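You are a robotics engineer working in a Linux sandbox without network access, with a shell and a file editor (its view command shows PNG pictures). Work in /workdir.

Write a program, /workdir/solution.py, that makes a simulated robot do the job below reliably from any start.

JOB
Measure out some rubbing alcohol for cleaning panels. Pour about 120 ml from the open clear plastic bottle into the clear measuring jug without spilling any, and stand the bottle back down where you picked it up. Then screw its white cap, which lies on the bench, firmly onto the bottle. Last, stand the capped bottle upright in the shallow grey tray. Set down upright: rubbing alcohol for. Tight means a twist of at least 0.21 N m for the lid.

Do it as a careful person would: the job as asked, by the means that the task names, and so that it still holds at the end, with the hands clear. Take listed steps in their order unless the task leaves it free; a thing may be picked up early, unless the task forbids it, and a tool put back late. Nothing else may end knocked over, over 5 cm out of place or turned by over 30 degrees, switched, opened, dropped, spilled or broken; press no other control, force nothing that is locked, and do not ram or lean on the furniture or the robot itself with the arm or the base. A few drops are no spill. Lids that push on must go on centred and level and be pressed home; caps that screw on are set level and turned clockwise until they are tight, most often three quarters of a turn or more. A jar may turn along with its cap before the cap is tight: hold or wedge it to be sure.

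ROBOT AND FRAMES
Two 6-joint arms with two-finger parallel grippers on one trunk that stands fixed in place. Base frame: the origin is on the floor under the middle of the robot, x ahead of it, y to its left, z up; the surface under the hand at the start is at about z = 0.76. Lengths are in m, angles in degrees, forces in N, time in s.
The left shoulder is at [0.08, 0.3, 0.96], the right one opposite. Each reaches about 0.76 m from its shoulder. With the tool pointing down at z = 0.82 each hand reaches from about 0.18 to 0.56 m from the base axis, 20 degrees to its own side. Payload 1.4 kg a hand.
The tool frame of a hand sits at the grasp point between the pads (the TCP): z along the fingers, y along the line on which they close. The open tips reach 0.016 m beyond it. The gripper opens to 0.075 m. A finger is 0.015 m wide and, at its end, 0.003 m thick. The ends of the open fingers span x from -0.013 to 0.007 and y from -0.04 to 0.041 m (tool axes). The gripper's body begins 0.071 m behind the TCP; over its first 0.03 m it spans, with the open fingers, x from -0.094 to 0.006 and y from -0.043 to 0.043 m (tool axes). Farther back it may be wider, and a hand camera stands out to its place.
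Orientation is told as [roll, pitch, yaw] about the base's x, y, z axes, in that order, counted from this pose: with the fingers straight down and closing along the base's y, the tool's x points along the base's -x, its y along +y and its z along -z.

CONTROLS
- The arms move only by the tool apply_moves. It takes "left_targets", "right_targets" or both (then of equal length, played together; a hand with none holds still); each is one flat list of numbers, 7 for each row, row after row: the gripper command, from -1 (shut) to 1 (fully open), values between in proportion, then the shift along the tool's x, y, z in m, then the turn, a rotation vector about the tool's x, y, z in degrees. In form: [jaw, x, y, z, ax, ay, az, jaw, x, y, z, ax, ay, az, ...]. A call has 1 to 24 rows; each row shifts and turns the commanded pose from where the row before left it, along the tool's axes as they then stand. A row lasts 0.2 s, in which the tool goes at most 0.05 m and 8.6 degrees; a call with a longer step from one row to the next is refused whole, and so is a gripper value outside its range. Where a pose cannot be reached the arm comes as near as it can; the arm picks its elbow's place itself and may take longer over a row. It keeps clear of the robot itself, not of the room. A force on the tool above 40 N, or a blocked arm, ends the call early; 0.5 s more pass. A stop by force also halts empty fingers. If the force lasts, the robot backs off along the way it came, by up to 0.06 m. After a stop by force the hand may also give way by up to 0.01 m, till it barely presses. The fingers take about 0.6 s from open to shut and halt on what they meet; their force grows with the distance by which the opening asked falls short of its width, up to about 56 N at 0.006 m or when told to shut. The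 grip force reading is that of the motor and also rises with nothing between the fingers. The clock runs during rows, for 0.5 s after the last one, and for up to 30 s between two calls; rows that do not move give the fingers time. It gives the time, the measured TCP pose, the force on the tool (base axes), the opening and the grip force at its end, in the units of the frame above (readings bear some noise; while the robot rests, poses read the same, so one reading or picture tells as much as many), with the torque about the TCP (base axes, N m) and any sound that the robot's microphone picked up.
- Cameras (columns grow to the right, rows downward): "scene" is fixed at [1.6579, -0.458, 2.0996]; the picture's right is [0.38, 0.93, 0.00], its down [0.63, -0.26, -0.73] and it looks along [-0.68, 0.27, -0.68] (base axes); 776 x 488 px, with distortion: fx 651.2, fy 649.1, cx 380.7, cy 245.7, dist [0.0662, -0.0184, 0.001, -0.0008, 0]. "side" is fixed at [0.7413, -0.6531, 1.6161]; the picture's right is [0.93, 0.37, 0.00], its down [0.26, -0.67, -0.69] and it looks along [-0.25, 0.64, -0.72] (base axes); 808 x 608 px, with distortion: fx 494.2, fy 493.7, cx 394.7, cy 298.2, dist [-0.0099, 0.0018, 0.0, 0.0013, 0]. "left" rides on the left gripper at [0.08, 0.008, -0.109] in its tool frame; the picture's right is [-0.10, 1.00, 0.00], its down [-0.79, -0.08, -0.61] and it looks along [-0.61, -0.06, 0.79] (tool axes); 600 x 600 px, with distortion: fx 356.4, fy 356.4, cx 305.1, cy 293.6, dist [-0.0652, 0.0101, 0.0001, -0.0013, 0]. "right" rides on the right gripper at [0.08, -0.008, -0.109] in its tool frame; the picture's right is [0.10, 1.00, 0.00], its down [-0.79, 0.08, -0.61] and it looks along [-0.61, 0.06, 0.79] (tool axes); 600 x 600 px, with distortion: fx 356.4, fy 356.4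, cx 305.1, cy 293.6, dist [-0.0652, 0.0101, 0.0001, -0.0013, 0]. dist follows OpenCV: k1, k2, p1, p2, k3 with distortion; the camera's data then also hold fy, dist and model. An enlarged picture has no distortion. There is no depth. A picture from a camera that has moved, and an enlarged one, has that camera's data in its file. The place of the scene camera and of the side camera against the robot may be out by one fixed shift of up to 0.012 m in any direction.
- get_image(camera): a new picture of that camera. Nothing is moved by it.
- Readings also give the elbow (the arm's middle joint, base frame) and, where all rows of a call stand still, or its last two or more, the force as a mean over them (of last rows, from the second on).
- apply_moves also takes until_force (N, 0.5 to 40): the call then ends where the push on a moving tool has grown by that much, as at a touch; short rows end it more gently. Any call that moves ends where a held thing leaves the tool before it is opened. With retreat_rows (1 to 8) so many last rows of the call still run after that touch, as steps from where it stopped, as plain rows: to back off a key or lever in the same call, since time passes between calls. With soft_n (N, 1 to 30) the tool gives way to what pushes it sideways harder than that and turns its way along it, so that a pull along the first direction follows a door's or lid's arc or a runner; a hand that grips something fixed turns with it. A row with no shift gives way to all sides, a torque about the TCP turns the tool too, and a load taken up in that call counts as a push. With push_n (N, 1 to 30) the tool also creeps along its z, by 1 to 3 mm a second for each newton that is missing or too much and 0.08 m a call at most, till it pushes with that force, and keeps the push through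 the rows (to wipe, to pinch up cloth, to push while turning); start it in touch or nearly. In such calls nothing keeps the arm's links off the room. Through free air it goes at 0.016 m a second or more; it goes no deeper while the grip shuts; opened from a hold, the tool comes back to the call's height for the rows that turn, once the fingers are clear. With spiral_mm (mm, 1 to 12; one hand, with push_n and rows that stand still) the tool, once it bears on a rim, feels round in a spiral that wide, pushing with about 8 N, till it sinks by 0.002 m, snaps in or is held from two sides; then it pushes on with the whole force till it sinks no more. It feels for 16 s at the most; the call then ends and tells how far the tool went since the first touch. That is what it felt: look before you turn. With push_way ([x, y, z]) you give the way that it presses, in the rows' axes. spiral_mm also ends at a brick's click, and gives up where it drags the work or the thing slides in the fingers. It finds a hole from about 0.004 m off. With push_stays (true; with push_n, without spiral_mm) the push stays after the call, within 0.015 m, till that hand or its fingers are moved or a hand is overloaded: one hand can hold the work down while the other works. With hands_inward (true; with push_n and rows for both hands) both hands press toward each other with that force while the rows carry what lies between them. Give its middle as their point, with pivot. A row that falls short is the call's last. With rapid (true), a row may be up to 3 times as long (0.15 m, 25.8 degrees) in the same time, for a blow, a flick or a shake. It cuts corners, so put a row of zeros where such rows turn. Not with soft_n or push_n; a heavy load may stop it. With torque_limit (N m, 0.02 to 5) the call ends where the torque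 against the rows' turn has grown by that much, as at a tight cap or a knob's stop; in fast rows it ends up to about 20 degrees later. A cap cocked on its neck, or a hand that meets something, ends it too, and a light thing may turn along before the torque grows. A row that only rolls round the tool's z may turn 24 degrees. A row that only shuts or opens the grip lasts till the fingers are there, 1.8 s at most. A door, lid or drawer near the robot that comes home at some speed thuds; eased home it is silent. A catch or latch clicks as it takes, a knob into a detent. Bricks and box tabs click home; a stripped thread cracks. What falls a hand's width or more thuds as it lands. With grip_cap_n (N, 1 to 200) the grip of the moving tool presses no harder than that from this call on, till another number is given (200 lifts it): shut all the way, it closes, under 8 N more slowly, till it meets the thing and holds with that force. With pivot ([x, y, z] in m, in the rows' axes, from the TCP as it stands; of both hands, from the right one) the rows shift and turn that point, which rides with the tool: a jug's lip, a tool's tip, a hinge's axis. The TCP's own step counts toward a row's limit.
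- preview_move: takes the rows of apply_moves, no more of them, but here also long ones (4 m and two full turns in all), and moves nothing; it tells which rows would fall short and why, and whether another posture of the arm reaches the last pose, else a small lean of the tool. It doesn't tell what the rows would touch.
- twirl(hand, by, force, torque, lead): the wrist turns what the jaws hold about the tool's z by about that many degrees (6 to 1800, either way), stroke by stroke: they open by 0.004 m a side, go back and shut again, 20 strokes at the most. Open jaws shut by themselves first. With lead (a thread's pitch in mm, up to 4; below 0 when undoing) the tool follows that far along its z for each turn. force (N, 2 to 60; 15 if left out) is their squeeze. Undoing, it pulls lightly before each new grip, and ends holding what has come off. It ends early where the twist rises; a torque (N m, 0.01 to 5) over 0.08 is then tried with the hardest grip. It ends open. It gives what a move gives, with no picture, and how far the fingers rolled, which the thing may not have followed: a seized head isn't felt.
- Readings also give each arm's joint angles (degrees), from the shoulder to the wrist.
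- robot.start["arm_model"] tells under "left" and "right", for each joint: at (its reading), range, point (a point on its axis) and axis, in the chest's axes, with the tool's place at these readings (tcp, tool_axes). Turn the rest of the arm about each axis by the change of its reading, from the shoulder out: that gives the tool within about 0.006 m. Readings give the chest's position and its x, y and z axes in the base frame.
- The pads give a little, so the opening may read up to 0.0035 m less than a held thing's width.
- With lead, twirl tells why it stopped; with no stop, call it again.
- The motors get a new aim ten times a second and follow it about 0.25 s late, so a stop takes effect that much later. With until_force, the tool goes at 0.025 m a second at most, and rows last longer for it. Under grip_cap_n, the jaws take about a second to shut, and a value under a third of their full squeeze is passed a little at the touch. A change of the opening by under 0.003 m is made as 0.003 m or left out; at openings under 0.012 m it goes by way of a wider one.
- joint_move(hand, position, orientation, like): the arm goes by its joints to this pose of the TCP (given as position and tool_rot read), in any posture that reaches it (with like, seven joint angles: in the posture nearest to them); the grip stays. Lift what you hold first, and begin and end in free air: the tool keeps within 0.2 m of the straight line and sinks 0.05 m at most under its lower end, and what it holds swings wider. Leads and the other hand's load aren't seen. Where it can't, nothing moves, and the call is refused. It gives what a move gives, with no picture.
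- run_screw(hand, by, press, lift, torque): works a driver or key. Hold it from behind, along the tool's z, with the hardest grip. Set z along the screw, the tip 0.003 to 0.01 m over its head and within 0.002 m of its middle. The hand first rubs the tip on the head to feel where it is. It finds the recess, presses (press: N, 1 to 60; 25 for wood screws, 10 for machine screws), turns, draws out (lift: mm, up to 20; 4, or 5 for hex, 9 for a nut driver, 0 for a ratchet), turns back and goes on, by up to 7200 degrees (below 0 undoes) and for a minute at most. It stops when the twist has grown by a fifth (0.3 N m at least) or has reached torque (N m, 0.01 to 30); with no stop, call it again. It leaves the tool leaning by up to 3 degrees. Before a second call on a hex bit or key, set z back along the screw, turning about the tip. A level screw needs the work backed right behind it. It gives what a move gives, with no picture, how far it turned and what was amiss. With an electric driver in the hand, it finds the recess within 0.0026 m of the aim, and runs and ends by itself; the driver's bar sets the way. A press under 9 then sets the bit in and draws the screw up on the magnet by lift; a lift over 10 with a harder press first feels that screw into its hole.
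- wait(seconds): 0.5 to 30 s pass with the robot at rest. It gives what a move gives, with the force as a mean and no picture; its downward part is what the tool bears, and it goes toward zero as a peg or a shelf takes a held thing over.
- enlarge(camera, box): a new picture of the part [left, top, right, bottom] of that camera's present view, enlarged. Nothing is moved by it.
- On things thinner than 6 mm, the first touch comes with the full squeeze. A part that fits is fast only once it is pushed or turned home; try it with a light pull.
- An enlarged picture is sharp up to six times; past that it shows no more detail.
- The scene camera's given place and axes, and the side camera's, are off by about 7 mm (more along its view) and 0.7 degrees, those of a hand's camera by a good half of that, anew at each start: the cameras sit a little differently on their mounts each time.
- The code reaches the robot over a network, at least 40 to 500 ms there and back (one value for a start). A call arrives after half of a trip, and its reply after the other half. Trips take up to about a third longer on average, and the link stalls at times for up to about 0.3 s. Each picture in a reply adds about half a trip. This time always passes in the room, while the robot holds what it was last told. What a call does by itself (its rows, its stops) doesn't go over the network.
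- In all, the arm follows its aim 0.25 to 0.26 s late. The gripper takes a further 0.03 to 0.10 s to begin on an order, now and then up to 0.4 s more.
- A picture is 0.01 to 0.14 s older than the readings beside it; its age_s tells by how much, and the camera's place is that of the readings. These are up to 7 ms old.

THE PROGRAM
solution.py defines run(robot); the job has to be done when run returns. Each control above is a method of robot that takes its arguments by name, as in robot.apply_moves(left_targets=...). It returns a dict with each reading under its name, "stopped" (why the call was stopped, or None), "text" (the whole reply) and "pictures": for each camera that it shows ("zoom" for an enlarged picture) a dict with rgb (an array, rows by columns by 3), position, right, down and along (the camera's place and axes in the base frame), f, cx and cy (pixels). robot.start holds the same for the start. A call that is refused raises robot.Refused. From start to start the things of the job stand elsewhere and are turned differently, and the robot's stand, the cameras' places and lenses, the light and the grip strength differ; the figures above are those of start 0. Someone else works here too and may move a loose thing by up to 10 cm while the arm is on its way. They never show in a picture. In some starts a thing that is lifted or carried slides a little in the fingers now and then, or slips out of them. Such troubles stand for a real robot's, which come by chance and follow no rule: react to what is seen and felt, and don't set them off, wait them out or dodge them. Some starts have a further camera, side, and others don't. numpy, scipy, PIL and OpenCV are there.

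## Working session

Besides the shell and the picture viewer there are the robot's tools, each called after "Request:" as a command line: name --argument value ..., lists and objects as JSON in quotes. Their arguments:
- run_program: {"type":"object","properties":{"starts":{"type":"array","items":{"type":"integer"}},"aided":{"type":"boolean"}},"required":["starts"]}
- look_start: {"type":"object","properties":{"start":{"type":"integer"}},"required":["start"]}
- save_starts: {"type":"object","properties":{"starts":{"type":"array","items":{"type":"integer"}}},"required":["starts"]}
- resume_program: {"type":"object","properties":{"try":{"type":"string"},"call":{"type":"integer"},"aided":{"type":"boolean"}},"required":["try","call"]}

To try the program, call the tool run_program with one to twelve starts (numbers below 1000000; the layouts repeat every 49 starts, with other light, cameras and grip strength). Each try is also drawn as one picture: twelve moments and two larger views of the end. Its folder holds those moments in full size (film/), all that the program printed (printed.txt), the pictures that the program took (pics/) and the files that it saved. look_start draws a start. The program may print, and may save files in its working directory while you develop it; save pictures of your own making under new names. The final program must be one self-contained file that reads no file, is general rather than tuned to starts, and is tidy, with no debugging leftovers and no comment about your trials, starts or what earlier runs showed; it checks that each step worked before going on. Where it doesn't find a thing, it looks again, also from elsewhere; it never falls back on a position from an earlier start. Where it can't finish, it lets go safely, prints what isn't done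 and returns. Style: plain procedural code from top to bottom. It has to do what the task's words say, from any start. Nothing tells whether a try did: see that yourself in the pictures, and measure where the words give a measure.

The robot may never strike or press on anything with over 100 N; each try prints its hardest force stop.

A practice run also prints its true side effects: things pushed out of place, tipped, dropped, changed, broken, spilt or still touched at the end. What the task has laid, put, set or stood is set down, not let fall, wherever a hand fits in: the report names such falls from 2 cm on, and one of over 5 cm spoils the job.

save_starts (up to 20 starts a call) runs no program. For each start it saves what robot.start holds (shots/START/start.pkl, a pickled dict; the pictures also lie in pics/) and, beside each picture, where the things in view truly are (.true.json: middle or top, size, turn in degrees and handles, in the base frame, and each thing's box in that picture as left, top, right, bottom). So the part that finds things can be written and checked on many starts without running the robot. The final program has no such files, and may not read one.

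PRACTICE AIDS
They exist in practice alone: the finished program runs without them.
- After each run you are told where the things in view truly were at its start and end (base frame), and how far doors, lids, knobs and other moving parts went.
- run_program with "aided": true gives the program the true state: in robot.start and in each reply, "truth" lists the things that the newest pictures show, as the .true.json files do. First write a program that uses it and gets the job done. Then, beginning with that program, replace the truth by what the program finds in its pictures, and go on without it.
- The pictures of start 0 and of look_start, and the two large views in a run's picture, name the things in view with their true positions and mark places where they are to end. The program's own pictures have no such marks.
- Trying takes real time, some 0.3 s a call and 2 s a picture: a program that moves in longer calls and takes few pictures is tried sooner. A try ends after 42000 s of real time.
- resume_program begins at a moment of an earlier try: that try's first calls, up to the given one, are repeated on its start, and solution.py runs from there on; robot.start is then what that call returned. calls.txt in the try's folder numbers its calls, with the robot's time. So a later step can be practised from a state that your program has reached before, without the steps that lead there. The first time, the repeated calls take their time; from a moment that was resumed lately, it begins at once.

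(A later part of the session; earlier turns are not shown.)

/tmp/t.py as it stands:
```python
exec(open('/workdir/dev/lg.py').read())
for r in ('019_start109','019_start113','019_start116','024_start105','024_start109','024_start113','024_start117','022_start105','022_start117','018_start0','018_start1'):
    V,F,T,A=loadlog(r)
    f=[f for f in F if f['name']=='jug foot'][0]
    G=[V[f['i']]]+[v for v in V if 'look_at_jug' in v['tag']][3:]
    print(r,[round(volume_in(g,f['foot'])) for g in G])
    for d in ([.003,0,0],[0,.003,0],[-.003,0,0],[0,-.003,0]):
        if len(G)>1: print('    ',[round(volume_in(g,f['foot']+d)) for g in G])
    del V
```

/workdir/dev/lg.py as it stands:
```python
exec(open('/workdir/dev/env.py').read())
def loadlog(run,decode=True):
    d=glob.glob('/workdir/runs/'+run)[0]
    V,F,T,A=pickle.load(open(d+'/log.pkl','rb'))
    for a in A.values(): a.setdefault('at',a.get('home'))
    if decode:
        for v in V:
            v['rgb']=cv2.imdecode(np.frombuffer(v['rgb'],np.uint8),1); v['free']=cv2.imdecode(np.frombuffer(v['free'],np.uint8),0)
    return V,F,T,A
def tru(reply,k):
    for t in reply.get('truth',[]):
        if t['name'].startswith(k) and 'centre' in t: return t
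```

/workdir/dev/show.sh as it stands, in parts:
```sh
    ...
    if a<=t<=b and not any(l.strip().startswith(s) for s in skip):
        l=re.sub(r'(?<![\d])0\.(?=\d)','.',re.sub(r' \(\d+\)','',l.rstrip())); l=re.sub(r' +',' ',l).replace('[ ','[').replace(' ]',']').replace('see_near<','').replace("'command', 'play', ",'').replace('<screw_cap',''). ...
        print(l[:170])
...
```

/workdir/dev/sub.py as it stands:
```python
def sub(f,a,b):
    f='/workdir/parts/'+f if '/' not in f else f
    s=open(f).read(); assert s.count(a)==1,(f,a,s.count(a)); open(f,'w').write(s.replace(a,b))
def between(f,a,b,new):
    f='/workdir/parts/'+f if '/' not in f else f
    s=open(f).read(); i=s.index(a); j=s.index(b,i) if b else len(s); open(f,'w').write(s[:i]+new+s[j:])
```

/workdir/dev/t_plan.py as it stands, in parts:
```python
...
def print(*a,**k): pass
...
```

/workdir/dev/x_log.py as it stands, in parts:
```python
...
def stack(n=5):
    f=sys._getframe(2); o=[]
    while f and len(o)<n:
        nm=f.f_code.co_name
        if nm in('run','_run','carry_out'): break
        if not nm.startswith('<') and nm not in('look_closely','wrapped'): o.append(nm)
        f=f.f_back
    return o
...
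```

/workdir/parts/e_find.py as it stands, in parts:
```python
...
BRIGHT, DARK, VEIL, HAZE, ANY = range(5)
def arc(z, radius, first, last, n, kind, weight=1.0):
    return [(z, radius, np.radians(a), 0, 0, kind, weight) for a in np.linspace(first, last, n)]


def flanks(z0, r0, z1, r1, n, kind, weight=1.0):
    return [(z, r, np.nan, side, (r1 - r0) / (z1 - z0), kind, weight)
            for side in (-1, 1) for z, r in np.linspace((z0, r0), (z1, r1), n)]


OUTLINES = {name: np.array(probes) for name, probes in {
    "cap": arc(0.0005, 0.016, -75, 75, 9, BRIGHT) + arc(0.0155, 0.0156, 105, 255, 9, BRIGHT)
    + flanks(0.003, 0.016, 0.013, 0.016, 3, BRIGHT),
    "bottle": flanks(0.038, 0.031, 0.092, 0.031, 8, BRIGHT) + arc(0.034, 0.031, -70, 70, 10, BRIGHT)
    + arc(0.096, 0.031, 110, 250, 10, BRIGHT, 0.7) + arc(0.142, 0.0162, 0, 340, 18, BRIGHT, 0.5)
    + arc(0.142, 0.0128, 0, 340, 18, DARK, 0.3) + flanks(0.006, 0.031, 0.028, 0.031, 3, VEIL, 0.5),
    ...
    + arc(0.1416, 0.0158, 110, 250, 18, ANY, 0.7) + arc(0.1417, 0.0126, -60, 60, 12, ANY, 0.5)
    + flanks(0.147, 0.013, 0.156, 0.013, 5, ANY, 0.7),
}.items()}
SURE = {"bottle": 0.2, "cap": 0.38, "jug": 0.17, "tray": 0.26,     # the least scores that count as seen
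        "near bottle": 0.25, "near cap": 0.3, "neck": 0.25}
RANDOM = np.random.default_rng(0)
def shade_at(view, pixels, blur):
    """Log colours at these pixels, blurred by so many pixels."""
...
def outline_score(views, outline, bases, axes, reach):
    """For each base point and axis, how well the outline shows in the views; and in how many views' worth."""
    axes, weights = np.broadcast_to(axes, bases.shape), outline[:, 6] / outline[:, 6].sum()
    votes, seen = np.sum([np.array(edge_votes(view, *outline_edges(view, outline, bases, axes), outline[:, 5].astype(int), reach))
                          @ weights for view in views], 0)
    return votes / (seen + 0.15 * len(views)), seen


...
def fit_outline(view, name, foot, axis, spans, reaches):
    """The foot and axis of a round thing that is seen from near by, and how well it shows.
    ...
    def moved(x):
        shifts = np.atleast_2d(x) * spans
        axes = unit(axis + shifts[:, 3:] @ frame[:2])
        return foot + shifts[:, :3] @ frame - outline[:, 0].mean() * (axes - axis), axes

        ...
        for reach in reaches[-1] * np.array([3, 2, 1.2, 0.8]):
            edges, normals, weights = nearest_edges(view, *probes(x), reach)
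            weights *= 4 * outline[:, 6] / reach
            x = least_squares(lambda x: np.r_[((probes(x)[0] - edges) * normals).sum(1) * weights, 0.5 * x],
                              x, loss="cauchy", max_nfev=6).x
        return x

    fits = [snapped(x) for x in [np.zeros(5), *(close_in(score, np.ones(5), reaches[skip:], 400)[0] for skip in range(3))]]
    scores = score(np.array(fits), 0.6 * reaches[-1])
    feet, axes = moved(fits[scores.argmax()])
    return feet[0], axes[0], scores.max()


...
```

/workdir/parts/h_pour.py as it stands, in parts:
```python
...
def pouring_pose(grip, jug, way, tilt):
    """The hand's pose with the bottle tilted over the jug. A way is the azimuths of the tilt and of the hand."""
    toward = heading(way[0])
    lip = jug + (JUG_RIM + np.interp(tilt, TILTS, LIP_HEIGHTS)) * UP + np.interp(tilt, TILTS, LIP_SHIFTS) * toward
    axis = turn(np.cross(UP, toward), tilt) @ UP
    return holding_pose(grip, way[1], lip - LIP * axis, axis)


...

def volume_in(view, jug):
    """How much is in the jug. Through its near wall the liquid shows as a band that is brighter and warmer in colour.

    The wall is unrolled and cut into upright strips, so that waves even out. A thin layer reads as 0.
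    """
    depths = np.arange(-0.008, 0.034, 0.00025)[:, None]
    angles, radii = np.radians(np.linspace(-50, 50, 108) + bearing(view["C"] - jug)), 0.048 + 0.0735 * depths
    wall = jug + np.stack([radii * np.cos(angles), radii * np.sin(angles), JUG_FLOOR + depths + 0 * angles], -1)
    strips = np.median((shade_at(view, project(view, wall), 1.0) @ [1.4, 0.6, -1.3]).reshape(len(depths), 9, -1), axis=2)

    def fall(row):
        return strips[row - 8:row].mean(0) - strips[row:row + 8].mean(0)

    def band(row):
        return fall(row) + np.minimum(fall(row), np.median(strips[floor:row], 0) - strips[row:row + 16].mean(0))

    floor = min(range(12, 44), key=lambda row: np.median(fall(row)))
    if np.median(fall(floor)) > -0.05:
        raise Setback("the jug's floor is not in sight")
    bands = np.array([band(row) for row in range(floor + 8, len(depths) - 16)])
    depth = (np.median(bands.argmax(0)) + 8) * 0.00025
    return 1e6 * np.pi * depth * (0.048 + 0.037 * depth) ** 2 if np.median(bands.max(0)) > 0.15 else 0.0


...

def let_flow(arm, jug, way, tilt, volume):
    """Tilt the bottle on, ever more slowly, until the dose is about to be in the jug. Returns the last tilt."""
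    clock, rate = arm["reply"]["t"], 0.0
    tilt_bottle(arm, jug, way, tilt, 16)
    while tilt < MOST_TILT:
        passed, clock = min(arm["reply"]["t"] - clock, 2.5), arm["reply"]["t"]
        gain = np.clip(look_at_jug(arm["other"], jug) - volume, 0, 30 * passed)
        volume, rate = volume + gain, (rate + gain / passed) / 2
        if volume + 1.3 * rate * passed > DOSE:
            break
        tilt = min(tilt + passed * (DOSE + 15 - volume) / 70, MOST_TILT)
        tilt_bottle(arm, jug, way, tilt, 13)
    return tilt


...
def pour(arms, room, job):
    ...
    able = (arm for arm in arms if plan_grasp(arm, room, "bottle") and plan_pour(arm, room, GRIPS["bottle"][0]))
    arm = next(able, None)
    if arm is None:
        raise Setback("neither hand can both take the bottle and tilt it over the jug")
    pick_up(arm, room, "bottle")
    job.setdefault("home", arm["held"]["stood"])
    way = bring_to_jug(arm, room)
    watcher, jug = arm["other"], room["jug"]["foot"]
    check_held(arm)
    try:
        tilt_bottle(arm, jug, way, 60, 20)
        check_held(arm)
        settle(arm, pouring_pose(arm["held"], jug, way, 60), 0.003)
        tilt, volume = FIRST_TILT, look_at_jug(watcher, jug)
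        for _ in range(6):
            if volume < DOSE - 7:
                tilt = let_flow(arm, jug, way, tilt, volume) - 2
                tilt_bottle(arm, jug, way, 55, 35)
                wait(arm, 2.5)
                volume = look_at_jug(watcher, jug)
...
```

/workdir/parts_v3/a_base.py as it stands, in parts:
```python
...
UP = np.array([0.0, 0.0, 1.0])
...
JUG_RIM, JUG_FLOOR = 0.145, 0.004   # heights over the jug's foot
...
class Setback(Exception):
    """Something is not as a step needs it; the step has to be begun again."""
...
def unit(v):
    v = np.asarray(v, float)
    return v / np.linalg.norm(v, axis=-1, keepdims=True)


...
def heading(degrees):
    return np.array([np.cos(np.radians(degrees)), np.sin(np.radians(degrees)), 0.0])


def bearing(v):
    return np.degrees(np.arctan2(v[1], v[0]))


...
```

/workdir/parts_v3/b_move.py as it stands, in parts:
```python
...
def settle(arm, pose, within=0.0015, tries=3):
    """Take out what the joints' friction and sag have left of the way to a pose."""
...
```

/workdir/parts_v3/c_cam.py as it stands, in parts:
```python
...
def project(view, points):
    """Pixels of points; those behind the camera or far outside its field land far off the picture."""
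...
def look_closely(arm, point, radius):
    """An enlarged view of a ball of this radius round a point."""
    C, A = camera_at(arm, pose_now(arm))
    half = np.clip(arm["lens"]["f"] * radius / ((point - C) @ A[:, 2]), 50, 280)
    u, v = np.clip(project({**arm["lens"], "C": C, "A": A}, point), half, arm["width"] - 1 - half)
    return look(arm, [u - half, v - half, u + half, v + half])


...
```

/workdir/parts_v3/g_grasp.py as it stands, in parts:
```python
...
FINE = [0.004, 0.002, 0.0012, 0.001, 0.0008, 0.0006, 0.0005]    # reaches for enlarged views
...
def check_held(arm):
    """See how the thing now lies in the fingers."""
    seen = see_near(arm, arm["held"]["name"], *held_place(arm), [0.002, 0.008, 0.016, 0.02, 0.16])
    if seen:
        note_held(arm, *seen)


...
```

```bash
cd /workdir && cat > /tmp/e.py <<'E'
exec(open('/workdir/dev/sub.py').read())
between('h_pour.py','    def fall(row):','def look_at_jug','''    def fall(row, span):
        return strips[row - span:row].mean(0) - strips[row:row + span].mean(0)

    def band(row):
        return fall(row, 8) + np.minimum(fall(row, 8), np.median(strips[floor:row], 0) - strips[row:row + 16].mean(0))

    floor = min(range(12, 44), key=lambda row: np.median(fall(row, 8)))
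    if np.median(fall(floor, 8)) > -0.05:
        raise Setback("the jug's floor is not in sight")
    floors = np.argmin([fall(row, 4) for row in range(floor - 5, floor + 6)], 0) + floor - 5
    bands = np.array([band(row) for row in range(floor + 8, len(depths) - 16)])
    depth = np.median(bands.argmax(0) + floor + 8 - floors) * 0.00025
    return 1e6 * np.pi * depth * (0.048 + 0.037 * depth) ** 2 if np.median(bands.max(0)) > 0.15 else 0.0


''')
E
python3 /tmp/e.py; python3 /tmp/t.py
```

```text
019_start109 [0, 100, 119, 119, 124, 130, 132]
     [0, 100, 119, 119, 124, 130, 132]
     [0, 100, 121, 136, 142, 144, 132]
     [0, 98, 119, 121, 138, 142, 132]
     [0, 98, 117, 117, 122, 128, 130]
019_start113 [0, 68, 51, 51, 51, 72, 53, 74, 79, 104, 104, 138, 134]
     [0, 90, 51, 51, 51, 64, 53, 70, 77, 98, 102, 138, 134]
     [0, 87, 53, 51, 51, 74, 62, 72, 79, 104, 105, 140, 136]
     [0, 60, 51, 51, 51, 72, 60, 74, 79, 104, 105, 138, 134]
     [0, 49, 51, 51, 51, 72, 51, 74, 79, 98, 104, 119, 132]
019_start116 [0, 104, 105, 119, 128, 130]
     [0, 104, 105, 119, 130, 130]
     [0, 104, 105, 119, 128, 130]
     [0, 104, 104, 119, 128, 128]
     [0, 104, 105, 117, 126, 130]
024_start105 [0]
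024_start109 [0]
024_start113 [0]
024_start117 [0]
022_start105 [0]
022_start117 [18]
018_start0 [0]
018_start1 [0]
```

```bash
cd /workdir && cat > /tmp/e.py <<'E'
exec(open('/workdir/dev/sub.py').read())
sub('h_pour.py','np.median(fall(row, 8)))\n    if np.median(fall(floor, 8)) > -0.05','np.median(fall(row, 5)))\n    if np.median(fall(floor, 5)) > -0.04')
sub('h_pour.py','np.argmin([fall(row, 4) for row in range(floor - 5, floor + 6)], 0) + floor - 5','np.argmin([fall(row, 4) for row in range(floor - 4, floor + 5)], 0) + floor - 4')
E
python3 /tmp/e.py; python3 /tmp/t.py; sed -i 's/        raise Setback("the jug.s floor is not in sight")/&/' parts/h_pour.py
cat > /tmp/t2.py <<'E'
exec(open('/workdir/dev/lg.py').read())
src=open('/workdir/parts/h_pour.py').read(); i=src.index('def volume_in'); j=src.index('def look_at_jug')
exec(src[i:j].replace('    if np.median(fall(floor, 5))','    return round(float(np.median(fall(floor, 5))),2)\n    if np.median(fall(floor, 5))'))
for r in ('019_start109','024_start105','024_start113','024_start117','022_start117','018_start0'):
    V,F,T,A=loadlog(r)
    f=[f for f in F if f['name']=='jug foot'][0]; g=V[f['i']]
    print(r,[volume_in(g,f['foot']+d*heading(a)) for d in (0,.003) for a in (0,90,180,270)][3:],[volume_in(g,f['foot']+d*heading(a)) for d in (.03,.07) for a in (0,90,180,270)])
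E
python3 /tmp/t2.py
```

```text
019_start109 [0, 100, 117, 119, 124, 130, 132]
     [0, 100, 119, 119, 124, 130, 132]
     [0, 100, 136, 136, 142, 145, 132]
     [0, 98, 132, 132, 140, 147, 157]
     [0, 98, 117, 117, 122, 128, 130]
019_start113 [0, 68, 51, 51, 51, 72, 53, 74, 79, 104, 104, 138, 134]
     [0, 90, 51, 51, 51, 68, 53, 74, 77, 100, 102, 138, 134]
     [0, 87, 53, 51, 51, 74, 62, 72, 79, 104, 105, 140, 136]
     [0, 60, 51, 51, 51, 72, 60, 74, 79, 104, 105, 138, 134]
     [0, 53, 49, 51, 51, 68, 51, 72, 79, 98, 102, 119, 132]
019_start116 [0, 104, 105, 119, 128, 130]
     [0, 104, 105, 119, 130, 132]
     [0, 104, 105, 119, 128, 130]
     [0, 104, 104, 119, 128, 128]
     [0, 104, 104, 117, 128, 130]
024_start105 [0]
024_start109 [0]
024_start113 [0]
024_start117 [0]
022_start105 [0]
022_start117 [16]
018_start0 [0]
018_start1 [0]
019_start109 [-0.12, -0.11, -0.11, -0.1, -0.14] [-0.0, -0.0, -0.03, -0.01, -0.01, -0.02, -0.01, -0.0]
024_start105 [-0.11, -0.05, -0.11, -0.15, -0.11] [-0.02, -0.0, -0.01, -0.01, -0.0, -0.01, -0.01, -0.02]
024_start113 [-0.11, -0.04, -0.12, -0.15, -0.09] [-0.01, -0.0, -0.01, -0.01, -0.02, -0.0, -0.0, -0.0]
024_start117 [-0.16, -0.1, -0.15, -0.08, -0.13] [-0.01, -0.0, -0.02, -0.01, -0.04, -0.01, -0.01, -0.0]
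022_start117 [-0.13, -0.07, -0.2, -0.2, -0.08] [-0.02, -0.01, -0.01, -0.07, -0.04, -0.01, -0.01, -0.14]
018_start0 [-0.14, -0.11, -0.1, -0.09, -0.14] [-0.01, -0.0, -0.04, -0.02, -0.02, -0.0, -0.0, -0.0]
```

```bash
cd /workdir && cat > /tmp/t2.py <<'E'
exec(open('/workdir/dev/lg.py').read())
OUTLINES['jug foot']=np.array(arc(0.0, 0.0497, -70, 70, 24, BRIGHT) + arc(JUG_FLOOR, 0.0483, -70, 70, 24, BRIGHT))
OUTLINES['jug foot2']=np.array(arc(0.0, 0.0497, -70, 70, 24, ANY) + arc(JUG_FLOOR, 0.0483, -70, 70, 24, ANY))
for r in ('019_start109','019_start113','019_start116','024_start105','024_start109','024_start113','024_start117','022_start105','022_start117','018_start0','018_start1'):
    V,F,T,A=loadlog(r)
    f=[f for f in F if f['name']=='jug foot'][0]; g=V[f['i']]
    G=[g]+[v for v in V if 'look_at_jug' in v['tag']][3:][-1:]
    for g in G:
      for nm in ('jug foot',):
        o=[fit_outline(g,nm,f['foot']+d,UP,[.006,.008,0,0,0],[.002,.002,.0015,.001,.001]) for d in np.array([[0,0,0],[.004,0,0],[-.004,0,0],[0,.004,0],[0,-.004,0],[.03,0,0],[0,.04,0],[-.03,-.03,0]])]
        print(r,' '.join('%s%.2f'%(((a[0]-f['foot'])[:2]*1000).round(1),a[2]) for a in o[:5]),[round(float(a[2]),2) for a in o[5:]])
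E
python3 /tmp/t2.py
```

```text
019_start109 [ 1.4 -0.3]0.35 [ 1.4 -0.3]0.35 [ 1.4 -0.3]0.34 [ 1.5 -0.3]0.34 [ 1.4 -0.3]0.35 [0.17, 0.05, 0.06]
019_start109 [ 0.4 -1.9]0.27 [ 0.4 -2. ]0.26 [ 0.3 -2. ]0.26 [ 0.3 -1.9]0.26 [ 0.3 -1.9]0.27 [0.09, 0.04, 0.04]
019_start113 [-2.3 -0.4]0.32 [-2.2 -0.4]0.32 [-2.2 -0.4]0.33 [-2.2 -0.4]0.32 [-2.2 -0.5]0.32 [0.02, 0.05, 0.04]
019_start113 [-2.5 -1.6]0.23 [-2.5 -1.6]0.22 [-2.5 -1.6]0.23 [-2.5 -1.6]0.22 [-2.5 -1.6]0.23 [0.03, 0.03, 0.04]
019_start116 [-0.   1.4]0.28 [-0.   1.4]0.28 [-0.   1.4]0.28 [-0.   1.4]0.28 [-0.   1.4]0.27 [0.02, 0.05, 0.04]
019_start116 [-1.1 -0.5]0.22 [-1.1 -0.5]0.21 [-1.1 -0.5]0.22 [-1.1 -0.5]0.21 [-1.1 -0.5]0.22 [0.02, 0.06, 0.04]
024_start105 [-2.9  1.1]0.32 [-2.9  1.1]0.31 [-2.9  1.1]0.32 [-2.9  1.1]0.32 [-2.9  1.1]0.32 [0.04, 0.04, 0.02]
024_start109 [1.4 4.3]0.34 [1.4 4.3]0.34 [1.4 4.4]0.33 [1.4 4.3]0.34 [1.4 4.3]0.33 [0.04, 0.01, -0.01]
024_start113 [-2.5  1.6]0.31 [-2.5  1.6]0.30 [-2.5  1.6]0.31 [-2.5  1.6]0.31 [-2.4  1.6]0.31 [0.03, 0.02, 0.03]
024_start117 [0.9 4.1]0.33 [0.9 4.1]0.33 [0.9 4.1]0.33 [0.9 4.1]0.33 [0.9 4.1]0.32 [0.03, 0.02, 0.02]
022_start105 [ 1.3 -0.1]0.32 [ 1.3 -0.1]0.32 [ 1.3 -0.1]0.31 [ 1.3 -0.2]0.31 [ 1.3 -0.1]0.31 [0.16, 0.03, 0.01]
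022_start117 [-1.5  1.8]0.26 [-1.5  1.9]0.26 [-1.6  1.8]0.26 [-1.6  1.8]0.26 [-1.6  1.9]0.25 [0.01, 0.02, 0.0]
018_start0 [ 0.5 -1.1]0.33 [ 0.6 -1.2]0.33 [ 0.5 -1.2]0.32 [ 0.5 -1.2]0.32 [ 0.5 -1.2]0.33 [0.14, 0.03, 0.05]
018_start1 [-1.  -4.9]0.34 [-0.9 -4.9]0.33 [-0.9 -4.9]0.33 [-1.  -4.9]0.33 [-0.9 -4.9]0.34 [0.02, 0.06, 0.04]
```

```bash
cd /workdir && cat > /tmp/e.py <<'E'
exec(open('/workdir/dev/sub.py').read())
sub('e_find.py','''    + flanks(0.147, 0.013, 0.156, 0.013, 5, ANY, 0.7),
''','''    + flanks(0.147, 0.013, 0.156, 0.013, 5, ANY, 0.7),
    "near jug": arc(0.0, 0.0497, -70, 70, 24, BRIGHT) + arc(JUG_FLOOR, 0.0483, -70, 70, 24, BRIGHT),
''')
sub('e_find.py','"near cap": 0.3, "neck": 0.25}','"near cap": 0.3, "neck": 0.25, "near jug": 0.14}')
between('h_pour.py','def volume_in','def let_flow','''def jug_view(watcher, jug):
    return look_closely(watcher, jug + 0.025 * UP, 0.075)


def see_jug(watcher, jug):
    """The exact foot of the jug."""
    foot, _, score = fit_outline(jug_view(watcher, jug), "near jug", jug, UP, [0.006, 0.008, 0, 0, 0],
                                 [0.002, 0.002, 0.0015, 0.001, 0.001])
    if score < SURE["near jug"] or np.linalg.norm(foot - jug) > 0.012:
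        raise Setback("the jug does not stand under the bottle")
    return foot


def look_at_jug(watcher, jug):
    """How much is in the jug. Through its near wall the liquid shows as a band that is brighter and warmer in colour.

    The wall is unrolled and cut into upright strips, so that waves even out. A thin layer reads as 0.
    """
    view, step = jug_view(watcher, jug), 0.00025
    depths, angles = np.mgrid[-0.0045:0.034:step, -50:50:108j]
    radii, angles = 0.048 + 0.0735 * depths, np.radians(angles + bearing(view["C"] - jug))
    wall = jug + np.stack([radii * np.cos(angles), radii * np.sin(angles), JUG_FLOOR + depths], -1)
    strips = np.median((shade_at(view, project(view, wall), 1.0) @ [1.4, 0.6, -1.3]).reshape(len(wall), 9, -1), axis=2)

    def fall(row, span):
        return strips[row - span:row].mean(0) - strips[row:row + span].mean(0)

    def band(row):
        return fall(row, 8) + np.minimum(fall(row, 8), np.median(strips[20:row], 0) - strips[row:row + 16].mean(0))

    floors = np.argmin([fall(row, 4) for row in range(4, 25)], 0) + 4
    bands = np.array([band(row) for row in range(26, len(strips) - 16)])
    depth = np.median(bands.argmax(0) + 26 - floors) * step
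    return 1e6 * np.pi * depth * (0.048 + 0.037 * depth) ** 2 if np.median(bands.max(0)) > 0.15 else 0.0


''')
sub('h_pour.py','''        check_held(arm)
        settle(arm, pouring_pose(arm["held"], jug, way, 60), 0.003)
''','''        check_held(arm)
        jug = see_jug(watcher, jug)
        settle(arm, pouring_pose(arm["held"], jug, way, 60), 0.003)
''')
E
python3 /tmp/e.py; cat > dev/t_gauge.py <<'E'
exec(open('/workdir/dev/lg.py').read())
jug_view=lambda w,j:w
for r in sys.argv[1:]:
    V,F,T,A=loadlog(r)
    f=[f for f in F if f['name'] in('jug foot','near jug')][0]
    G=[V[f['i']]]+[v for v in V if 'look_at_jug' in v['tag']][3*(f['name']=='jug foot'):]
    for g0 in (G[0],G[-1])[:len(G)]:
        jug=see_jug(g0,f['foot']); print(r,[round(look_at_jug(g,jug)) for g in G])
    del V
E
python3 dev/t_gauge.py 019_start109 019_start113 019_start116 024_start105 024_start109 024_start113 024_start117 022_start105 022_start117 018_start0 018_start1
```

```text
019_start109 [0, 100, 119, 119, 124, 130, 132]
019_start109 [0, 100, 117, 119, 124, 128, 132]
019_start113 [0, 60, 51, 51, 51, 70, 62, 74, 79, 104, 105, 138, 134]
019_start113 [0, 60, 51, 51, 51, 74, 55, 74, 79, 102, 104, 138, 132]
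019_start116 [0, 104, 105, 117, 128, 130]
019_start116 [0, 104, 104, 117, 128, 130]
024_start105 [0]
024_start109 [0]
024_start113 [0]
024_start117 [0]
022_start105 [0]
022_start117 [16]
018_start0 [0]
018_start1 [0]
```

```bash
cd /workdir
grep "near cap\| neck\|While" runs/024_start117/log.txt | sed 's/see_near<//; s/<screw_cap//' | cut -c1-130; cat dev/fits.py
```

```text
While pouring 120 ml into the jug: the bottle slipped out of the fingers.
  fit 37 near cap see_standing<take_hold<pick_up 338.3 d [ 3.7 -2.1  0.1] lean 0.0 sc 0.56
  fit 38 near cap see_standing<take_hold<pick_up 348.8 d [-0.8 -0.8  0.5] lean 0.0 sc 0.32
  fit 39 near cap check_held<pick_up 360.3 d [-0.4  0.1  0.6] lean 0.6 sc 0.32
  fit 42 near cap check_held 386.8 d [ 0.6  0.5 -0. ] lean 0.5 sc 0.38
  fit 43 near cap see_cap<seat_cap 392.1 d [-0.1  0.1 -0.3] lean 0.2 sc 0.60
  fit 43 neck see_cap<seat_cap 392.1 d [ 2.2 -3.1 -0.3] lean 0.0 sc 0.65
  fit 44 near cap see_cap<seat_cap 397.6 d [ 0.5  0.6 -0.2] lean 0.2 sc 0.55
  fit 44 neck see_cap<seat_cap 397.6 d [-0.4  0.   0.1] lean 0.0 sc 0.67
  fit 45 near cap see_cap<is_seated<seat_cap 405.4 d [-0.8 -0.3 -0.2] lean 1.0 sc 0.52
  fit 45 neck see_cap<is_seated<seat_cap 405.4 d [-0.7 -0.2  0.8] lean 0.0 sc 0.53
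  fit 46 near cap see_cap<is_seated<tighten 418.1 d [ 0.3 -1.1  0.2] lean 0.8 sc 0.30
  fit 46 neck see_cap<is_seated<tighten 418.1 d [-0.2 -0.2 -1.2] lean 0.0 sc 0.40
While screwing the cap on: the cap or the bottle's neck is not where the hand expects it.
  fit 56 near cap see_cap<is_seated<tighten 526.9 d [ 2.1 -6.   1.3] lean 1.1 sc 0.47
  fit 56 neck see_cap<is_seated<tighten 526.9 d [ 2.1 -5.6 -0.3] lean 0.0 sc 0.55
  fit 57 near cap see_cap<is_seated<tighten 544.1 d [-0.4 -0.1  0.2] lean 0.9 sc 0.47
  fit 57 neck see_cap<is_seated<tighten 544.1 d [-2.3  3.9  1. ] lean 0.0 sc 0.43
  fit 58 near cap see_cap<is_seated<tighten 560.5 d [-0.2  1.4 -0.8] lean 1.1 sc 0.42
  fit 58 neck see_cap<is_seated<tighten 560.5 d [-0.5  2.1 -1.2] lean 0.0 sc 0.52
  fit 59 near cap see_cap<is_seated<tighten 577.5 d [-0.4 -0.1 -0.6] lean 1.1 sc 0.45
  fit 59 neck see_cap<is_seated<tighten 577.5 d [-0.6  0.4 -0.6] lean 0.0 sc 0.53
  fit 60 near cap see_cap<is_seated<tighten 596.4 d [-0.3  0.9 -0.3] lean 1.0 sc 0.46
  fit 60 neck see_cap<is_seated<tighten 596.4 d [-0.4  1.2  0. ] lean 0.0 sc 0.52
  fit 61 near cap see_cap<is_seated<tighten 613.7 d [ 0.9 -0.1  0.1] lean 0.8 sc 0.43
  fit 61 neck see_cap<is_seated<tighten 613.7 d [0.  1.7 1.5] lean 0.0 sc 0.46
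  fit 62 near cap see_cap<is_seated<tighten 628.3 d [-0.2  0.3 -0.8] lean 0.8 sc 0.46
  fit 62 neck see_cap<is_seated<tighten 628.3 d [-0.   0.4 -0.2] lean 0.0 sc 0.55
# fits.py run i1 i2 ... : draw the fits of these views
exec(open('/workdir/dev/lg.py').read())
V,F,T,A=loadlog(sys.argv[1]); ims=[]
for i in map(int,sys.argv[2:]):
    v=V[i]; im=bgr(v,.8)
    for f in F:
        if f['i']==i: show_outline(im,v,OUTLINES[f['name']],f['out'][0],f['out'][1],(0,0,255) if f['name']=='neck' else (0,200,0))
    im=cv2.resize(im,(500,500),interpolation=cv2.INTER_AREA)[::-1,::-1].copy(); cv2.putText(im,str(i),(5,20),0,.7,(0,255,255),2); ims.append(im)
tile(ims,3)
```

```bash
cd /workdir && python3 dev/fits.py 024_start117 37 38 39 45 46 57
```

```text
(no output)
```

View /workdir/v/a.png

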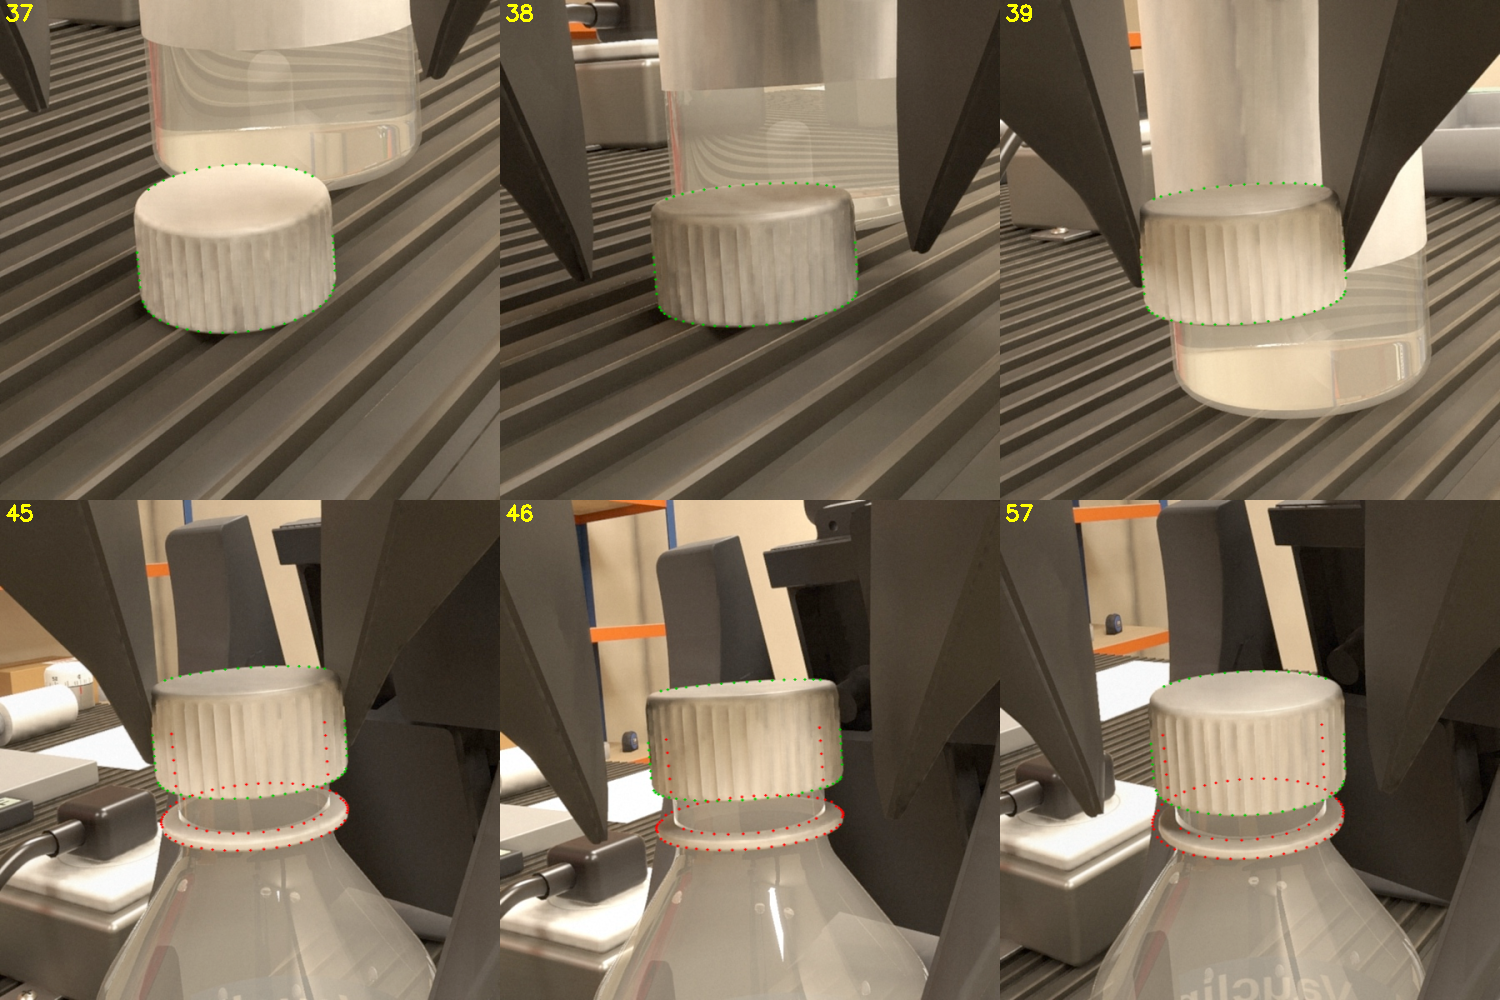

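```bash
cd /workdir && cat > /tmp/t2.py <<'E'
exec(open('/workdir/dev/lg.py').read())
O=OUTLINES['near cap']; O2=O.copy(); O2[:,5]=ANY
rng=np.random.default_rng(0)
def sc(v,foot,axis): return [outline_score([v],o,foot[None],axis,.6*FINE[-1])[0][0] for o in (O,O2)]
TR=[];FA=[]
for r in ('024_start105','024_start109','024_start113','024_start117'):
    V,F,T,A=loadlog(r)
    for f in F:
        if f['name']=='near cap':
            v=V[f['i']]; v['free'][:]=1
            TR.append(sc(v,*f['out'][:2]))
            if rng.random()<.5:
                side=unit(np.cross(UP,v['C']-f['foot']))
                g=f['foot']+[.03*side,-.03*side,.028*UP,-.03*UP][rng.integers(4)]
                o=fit_outline(v,'near cap',g,f['axis'],f['spans'],FINE)
                if np.linalg.norm(o[0]-f['out'][0])>.01: FA.append(sc(v,*o[:2])+[np.linalg.norm(o[0]-g)])
    del V
TR=np.array(TR);FA=np.array(FA)
print(len(TR),np.sort(TR,0)[:6].T,np.sort(TR.mean(1))[:6]); print(len(FA),np.sort(FA[:,:2],0)[-6:].T,np.sort(FA[:,:2].mean(1))[-6:]); print(FA[np.argsort(-FA[:,1])[:5]])
E
python3 /tmp/t2.py
```

```text
59 [[0.2963 0.3181 0.3228 0.3602 0.3858 0.4252]
 [0.492  0.4992 0.5303 0.5306 0.531  0.5428]] [0.4086 0.4267 0.4353 0.4768 0.4875 0.4883]
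28 [[0.2831 0.3119 0.3162 0.3192 0.342  0.3499]
 [0.2461 0.2481 0.2913 0.2953 0.327  0.3903]] [0.2742 0.2763 0.299  0.3167 0.3195 0.3367]
[[0.2831 0.3903 0.0171]
 [0.3119 0.327  0.0214]
 [0.2003 0.2953 0.0366]
 [0.342  0.2913 0.016 ]
 [0.3499 0.2481 0.0167]]
```

```bash
cd /workdir && cat > /tmp/e.py <<'E'
exec(open('/workdir/dev/sub.py').read())
sub('e_find.py','''    scores = score(np.array(fits), 0.6 * reaches[-1])
    feet, axes = moved(fits[scores.argmax()])
    return feet[0], axes[0], scores.max()
''','''    feet, axes = moved(fits[score(np.array(fits), 0.6 * reaches[-1]).argmax()])
    any_edges = np.where(np.arange(7) == 5, ANY, outline)
    return feet[0], axes[0], outline_score([view], any_edges, feet, axes, 0.6 * reaches[-1])[0][0]
''')
sub('e_find.py','"near cap": 0.3,','"near cap": 0.36,')
E
python3 /tmp/e.py; cat > /tmp/t2.py <<'E'
exec(open('/workdir/dev/lg.py').read())
for r in ('019_start109','019_start113','019_start116','024_start105','024_start113','024_start117','022_start117','018_start0'):
    V,F,T,A=loadlog(r)
    f=[f for f in F if f['name']=='jug foot'][0]; g=V[f['i']]
    G=[g]+[v for v in V if 'look_at_jug' in v['tag']][3:][-1:]
    for g in G:
        o=[fit_outline(g,'near jug',f['foot']+d,UP,[.006,.008,0,0,0],[.002,.002,.0015,.001,.001]) for d in np.array([[0,0,0],[.03,0,0],[0,.04,0],[-.03,-.03,0],[.03,.03,0]])]
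        print(r,[round(float(a[2]),2) for a in o])
E
python3 /tmp/t2.py
```

```text
019_start109 [0.45, 0.45, 0.01, 0.01, -0.04]
019_start109 [0.25, 0.25, 0.03, -0.03, 0.14]
019_start113 [0.41, -0.08, -0.14, -0.16, -0.11]
019_start113 [0.14, -0.11, 0.01, -0.11, -0.02]
019_start116 [0.41, -0.12, -0.03, -0.04, -0.08]
019_start116 [0.25, 0.33, 0.11, -0.06, 0.04]
024_start105 [0.43, -0.2, -0.17, -0.21, -0.23]
024_start113 [0.4, -0.27, -0.22, -0.33, -0.23]
024_start117 [0.41, -0.21, -0.18, -0.32, -0.2]
022_start117 [0.34, -0.02, 0.05, 0.03, -0.07]
018_start0 [0.43, -0.09, -0.09, -0.03, -0.15]
```

Request:
run_program --starts '[187,193,169,158]' --aided true

```text
start 187: the program ran to its end; ended at 633 s after 407 calls; force stops 0; side effects: none; picture: runs/025_start187/film.png
truly, at the start (base frame, m): rubbing alcohol bottle middle [0.522, 0.037, 0.839], turned -24.0 degrees; measuring jug middle [0.452, 0.187, 0.832], turned 81.0 degrees; tray for finished work top [0.416, -0.154, 0.764], turned 175.0 degrees; tray for finished work middle [0.416, -0.154, 0.777], turned 175.0 degrees; press plug middle [0.665, -0.2, 0.814], turned -180.0 degrees; lid middle [0.43, 0.02, 0.768], turned -90.0 degrees; press cord middle [0.738, 0.084, 0.855]
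truly, at the end (base frame, m): rubbing alcohol bottle middle [0.459, -0.15, 0.843], turned -119.0 degrees; measuring jug middle [0.452, 0.187, 0.832], turned 81.0 degrees; tray for finished work top [0.416, -0.154, 0.764], turned 175.0 degrees; lid middle [0.459, -0.15, 0.917], turned -85.0 degrees; tray for finished work middle [0.416, -0.154, 0.777], turned 175.0 degrees
About 124 ml are in the jug.
  SHORT 385.2 ['command', 'play', 'go', 'stand_in_tray'] left hand out of reach, approached as far as the arm can: row 12 (row 12: the arm would meet the robot's body; short by 0.02 m and 4.0 degrees)
While standing the bottle in the tray: the left arm does not get where it is sent.
  SHORT 471.9 ['command', 'play', 'go', 'stand_in_tray'] left hand out of reach, approached as far as the arm can: row 12 (row 12: the arm would meet the robot's body; short by 0.007 m and 1.0 degrees)
While standing the bottle in the tray: the left arm does not get where it is sent.
While standing the bottle in the tray: the tray is not where it was.
The job is done.

start 193: the program ran to its end; ended at 656 s after 437 calls; force stops 0; side effects: none; picture: runs/025_start193/film.png
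truly, at the start (base frame, m): rubbing alcohol bottle middle [0.559, 0.067, 0.839], turned -90.0 degrees; measuring jug middle [0.423, 0.234, 0.832], turned -94.0 degrees; tray for finished work top [0.426, -0.27, 0.764], turned -71.0 degrees; tray for finished work middle [0.426, -0.27, 0.777], turned -71.0 degrees; press plug middle [0.665, -0.25, 0.814], turned -180.0 degrees; lid middle [0.43, -0.03, 0.768], turned -90.0 degrees; press cord middle [0.738, 0.034, 0.855]
truly, at the end (base frame, m): rubbing alcohol bottle middle [0.479, -0.282, 0.843], turned -154.0 degrees; measuring jug middle [0.423, 0.234, 0.832], turned -94.0 degrees; tray for finished work top [0.426, -0.27, 0.764], turned -71.0 degrees; lid middle [0.479, -0.282, 0.918], turned -59.0 degrees; tray for finished work middle [0.426, -0.27, 0.777], turned -71.0 degrees
truly, parts that move: breaker reset button slides from 0 (shut) to 4 (open) mm: -0 at the start, -0 to -0 on the way, -0 at the end
About 121 ml are in the jug.
While screwing the cap on: the cap does not go onto the neck.
While standing the bottle in the tray: the tray does not stay where it is.
The job is done.

start 169: the program ran to its end; ended at 471 s after 261 calls; force stops 0; side effects: none; picture: runs/025_start169/film.png
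truly, at the start (base frame, m): rubbing alcohol bottle middle [0.452, 0.025, 0.839], turned 107.0 degrees; measuring jug middle [0.357, 0.225, 0.832], turned -176.0 degrees; tray for finished work top [0.416, -0.298, 0.764], turned 94.0 degrees; tray for finished work middle [0.416, -0.298, 0.777], turned 94.0 degrees; press plug middle [0.615, -0.2, 0.814], turned -180.0 degrees; press cord middle [0.688, 0.084, 0.855]; dog transfer middle [0.804, 0.398, 0.887], its own corners [[0.689, 0.48, 0.89], [0.776, 0.259, 0.887], [0.919, 0.315, 0.887], [0.833, 0.536, 0.887]], 100% lying open; lid middle [0.38, 0.02, 0.768], turned -90.0 degrees; long non-stick sheet middle [0.82, 0.388, 0.862], its own corners [[0.616, 0.58, 0.764], [0.616, 0.196, 0.764], [1.083, 0.196, 0.886], [1.083, 0.58, 0.884]], 85% lying open; short non-stick sheet middle [0.842, 0.361, 0.874], its own corners [[0.669, 0.553, 0.78], [0.669, 0.169, 0.78], [1.086, 0.169, 0.886], [1.086, 0.553, 0.886]], 86% lying open; torn paper scrap middle [0.769, 0.104, 0.76], its own corners [[0.698, 0.128, 0.76], [0.721, 0.064, 0.76], [0.833, 0.094, 0.76], [0.828, 0.132, 0.76]], 100% lying open; printed metal plaque middle [0.807, 0.056, 0.761], turned -88.0 degrees; sponge middle [0.6, -0.66, 0.776]; butcher paper middle [0.91, 0.401, 0.887], its own corners [[0.698, 0.597, 0.888], [0.729, 0.169, 0.889], [1.106, 0.208, 0.887], [1.096, 0.631, 0.873]], 100% lying open; magnet pack middle [0.8, 0.025, 0.765], turned -89.0 degrees
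truly, at the end (base frame, m): rubbing alcohol bottle middle [0.452, -0.321, 0.843], turned 4.0 degrees; measuring jug middle [0.43, 0.267, 0.832], turned -173.0 degrees; tray for finished work top [0.416, -0.298, 0.764], turned 94.0 degrees; lid middle [0.452, -0.321, 0.918], turned -178.0 degrees; tray for finished work middle [0.416, -0.298, 0.777], turned 94.0 degrees; press plug middle [0.615, -0.2, 0.814], turned -180.0 degrees
truly, parts that move: tongs arm turns from -6 (shut) to 0 (open) degrees: 0 at the start, 0 to 0 on the way, 0 at the end; breaker reset button slides from 0 (shut) to 4 (open) mm: -0 at the start, -0 to -0 on the way, -0 at the end
  MOVED 55.5 mea [73. 42.  0.] 0 ['command', 'play', 'go', 'go_to', 'take_hold']
About 121 ml are in the jug.
The job is done.

start 158: the program ran to its end; ended at 555 s after 293 calls; force stops 0; side effects: none; picture: runs/025_start158/film.png
truly, at the start (base frame, m): rubbing alcohol bottle middle [0.653, -0.089, 0.839], turned 46.0 degrees; measuring jug middle [0.583, 0.266, 0.832], turned -50.0 degrees; tray for finished work top [0.582, -0.338, 0.764], turned 106.0 degrees; tray for finished work middle [0.582, -0.338, 0.777], turned 106.0 degrees; lid middle [0.58, -0.08, 0.768], turned -90.0 degrees; press plug middle [0.815, -0.3, 0.814], turned -180.0 degrees
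truly, at the end (base frame, m): rubbing alcohol bottle middle [0.575, -0.334, 0.843], turned 14.0 degrees; measuring jug middle [0.583, 0.266, 0.832], turned -50.0 degrees; tray for finished work top [0.582, -0.338, 0.764], turned 106.0 degrees; lid middle [0.575, -0.334, 0.918], turned -41.0 degrees; tray for finished work middle [0.582, -0.338, 0.777], turned 106.0 degrees
truly, parts that move: tongs arm turns from -6 (shut) to 0 (open) degrees: 0 at the start, 0 to 0 on the way, 0 at the end
About 119 ml are in the jug.
The job is done.
```

```bash
cd /workdir; tail -40 v/mem.txt | awk 'NR%4==0' | tr '\n' '|'; echo
for s in 187 193 169 158; do echo $s; grep "  jug\|tilt_bottle" runs/025_start$s/log.txt | sed -E 's/tilt_bottle l t ([0-9.]+) \(([0-9]+)\) ([0-9.]+) -> ([0-9.]+) R\[[^]]*\]\/([0-9]+).*/[t\1(\2) \3>\4 true \5]/; s/  jug [0-9]+ //' | tr '\n' ' '; echo; done
```

```text
08:42 2545 1439 0.06|08:50 2517 1467 0.15|08:58 2584 1400 0.13|09:06 1574 2410 0.18|09:14 314 3669 0.00|
187
[t76.5(142) 60.0>56.5 true 57] 0 [t81.6(193) 84.0>82.5 true 84] 0 [t83.0(252) 88.4>88.7 true 90] 0 [t83.9(298) 91.1>91.6 true 93] 49 [t85.0(346) 92.5>92.7 true 94] 128 [t85.9(385) 93.7>93.4 true 95] 102 [t86.8(423) 94.3>94.1 true 95] 104 [t88.7(489) 55.0>57.8 true 59] 124 [t94.8(507) 0.0>0.9 true 2] 
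193
[t76.8(138) 60.0>57.9 true 57] 0 [t81.0(174) 84.0>83.8 true 86] 0 [t82.1(220) 88.2>88.1 true 90] 0 [t83.0(257) 90.4>90.6 true 92] 0 [t83.8(293) 92.1>92.0 true 94] 0 [t84.7(329) 93.6>93.5 true 95] 92 [t85.6(364) 95.0>95.6 true 97] 66 [t86.4(398) 96.1>95.8 true 98] 90 [t87.3(431) 96.7>96.7 true 99] 115 [t89.4(497) 55.0>56.7 true 59] 121 [t95.6(513) 0.0>0.7 true 3] 
169
[t106.5(198) 60.0>57.7 true 58] 0 [t112.2(242) 84.0>83.7 true 85] 94 [t114.4(322) 55.0>57.0 true 58] 0 [t120.6(425) 82.0>80.1 true 81] 0 [t122.4(484) 86.8>86.8 true 88] 0 [t124.0(549) 90.3>90.3 true 91] 0 [t125.7(615) 93.4>93.4 true 95] 74 [t127.1(672) 95.4>95.3 true 96] 104 [t129.5(755) 55.0>57.1 true 58] 121 [t136.4(773) 0.0>0.5 true 3] 
158
[t90.0(155) 60.0>57.4 true 55] 0 [t98.0(205) 84.0>82.5 true 84] 0 [t100.0(268) 88.8>88.6 true 90] 0 [t101.7(341) 92.7>93.4 true 95] 74 [t103.3(405) 94.7>94.7 true 96] 100 [t106.0(497) 55.0>56.9 true 58] 113 [t113.0(533) 92.7>90.6 true 92] 115 [t114.8(564) 93.4>93.7 true 95] 119 [t117.3(607) 55.0>56.9 true 59] 119 [t124.3(630) 0.0>0.7 true 3] 
```

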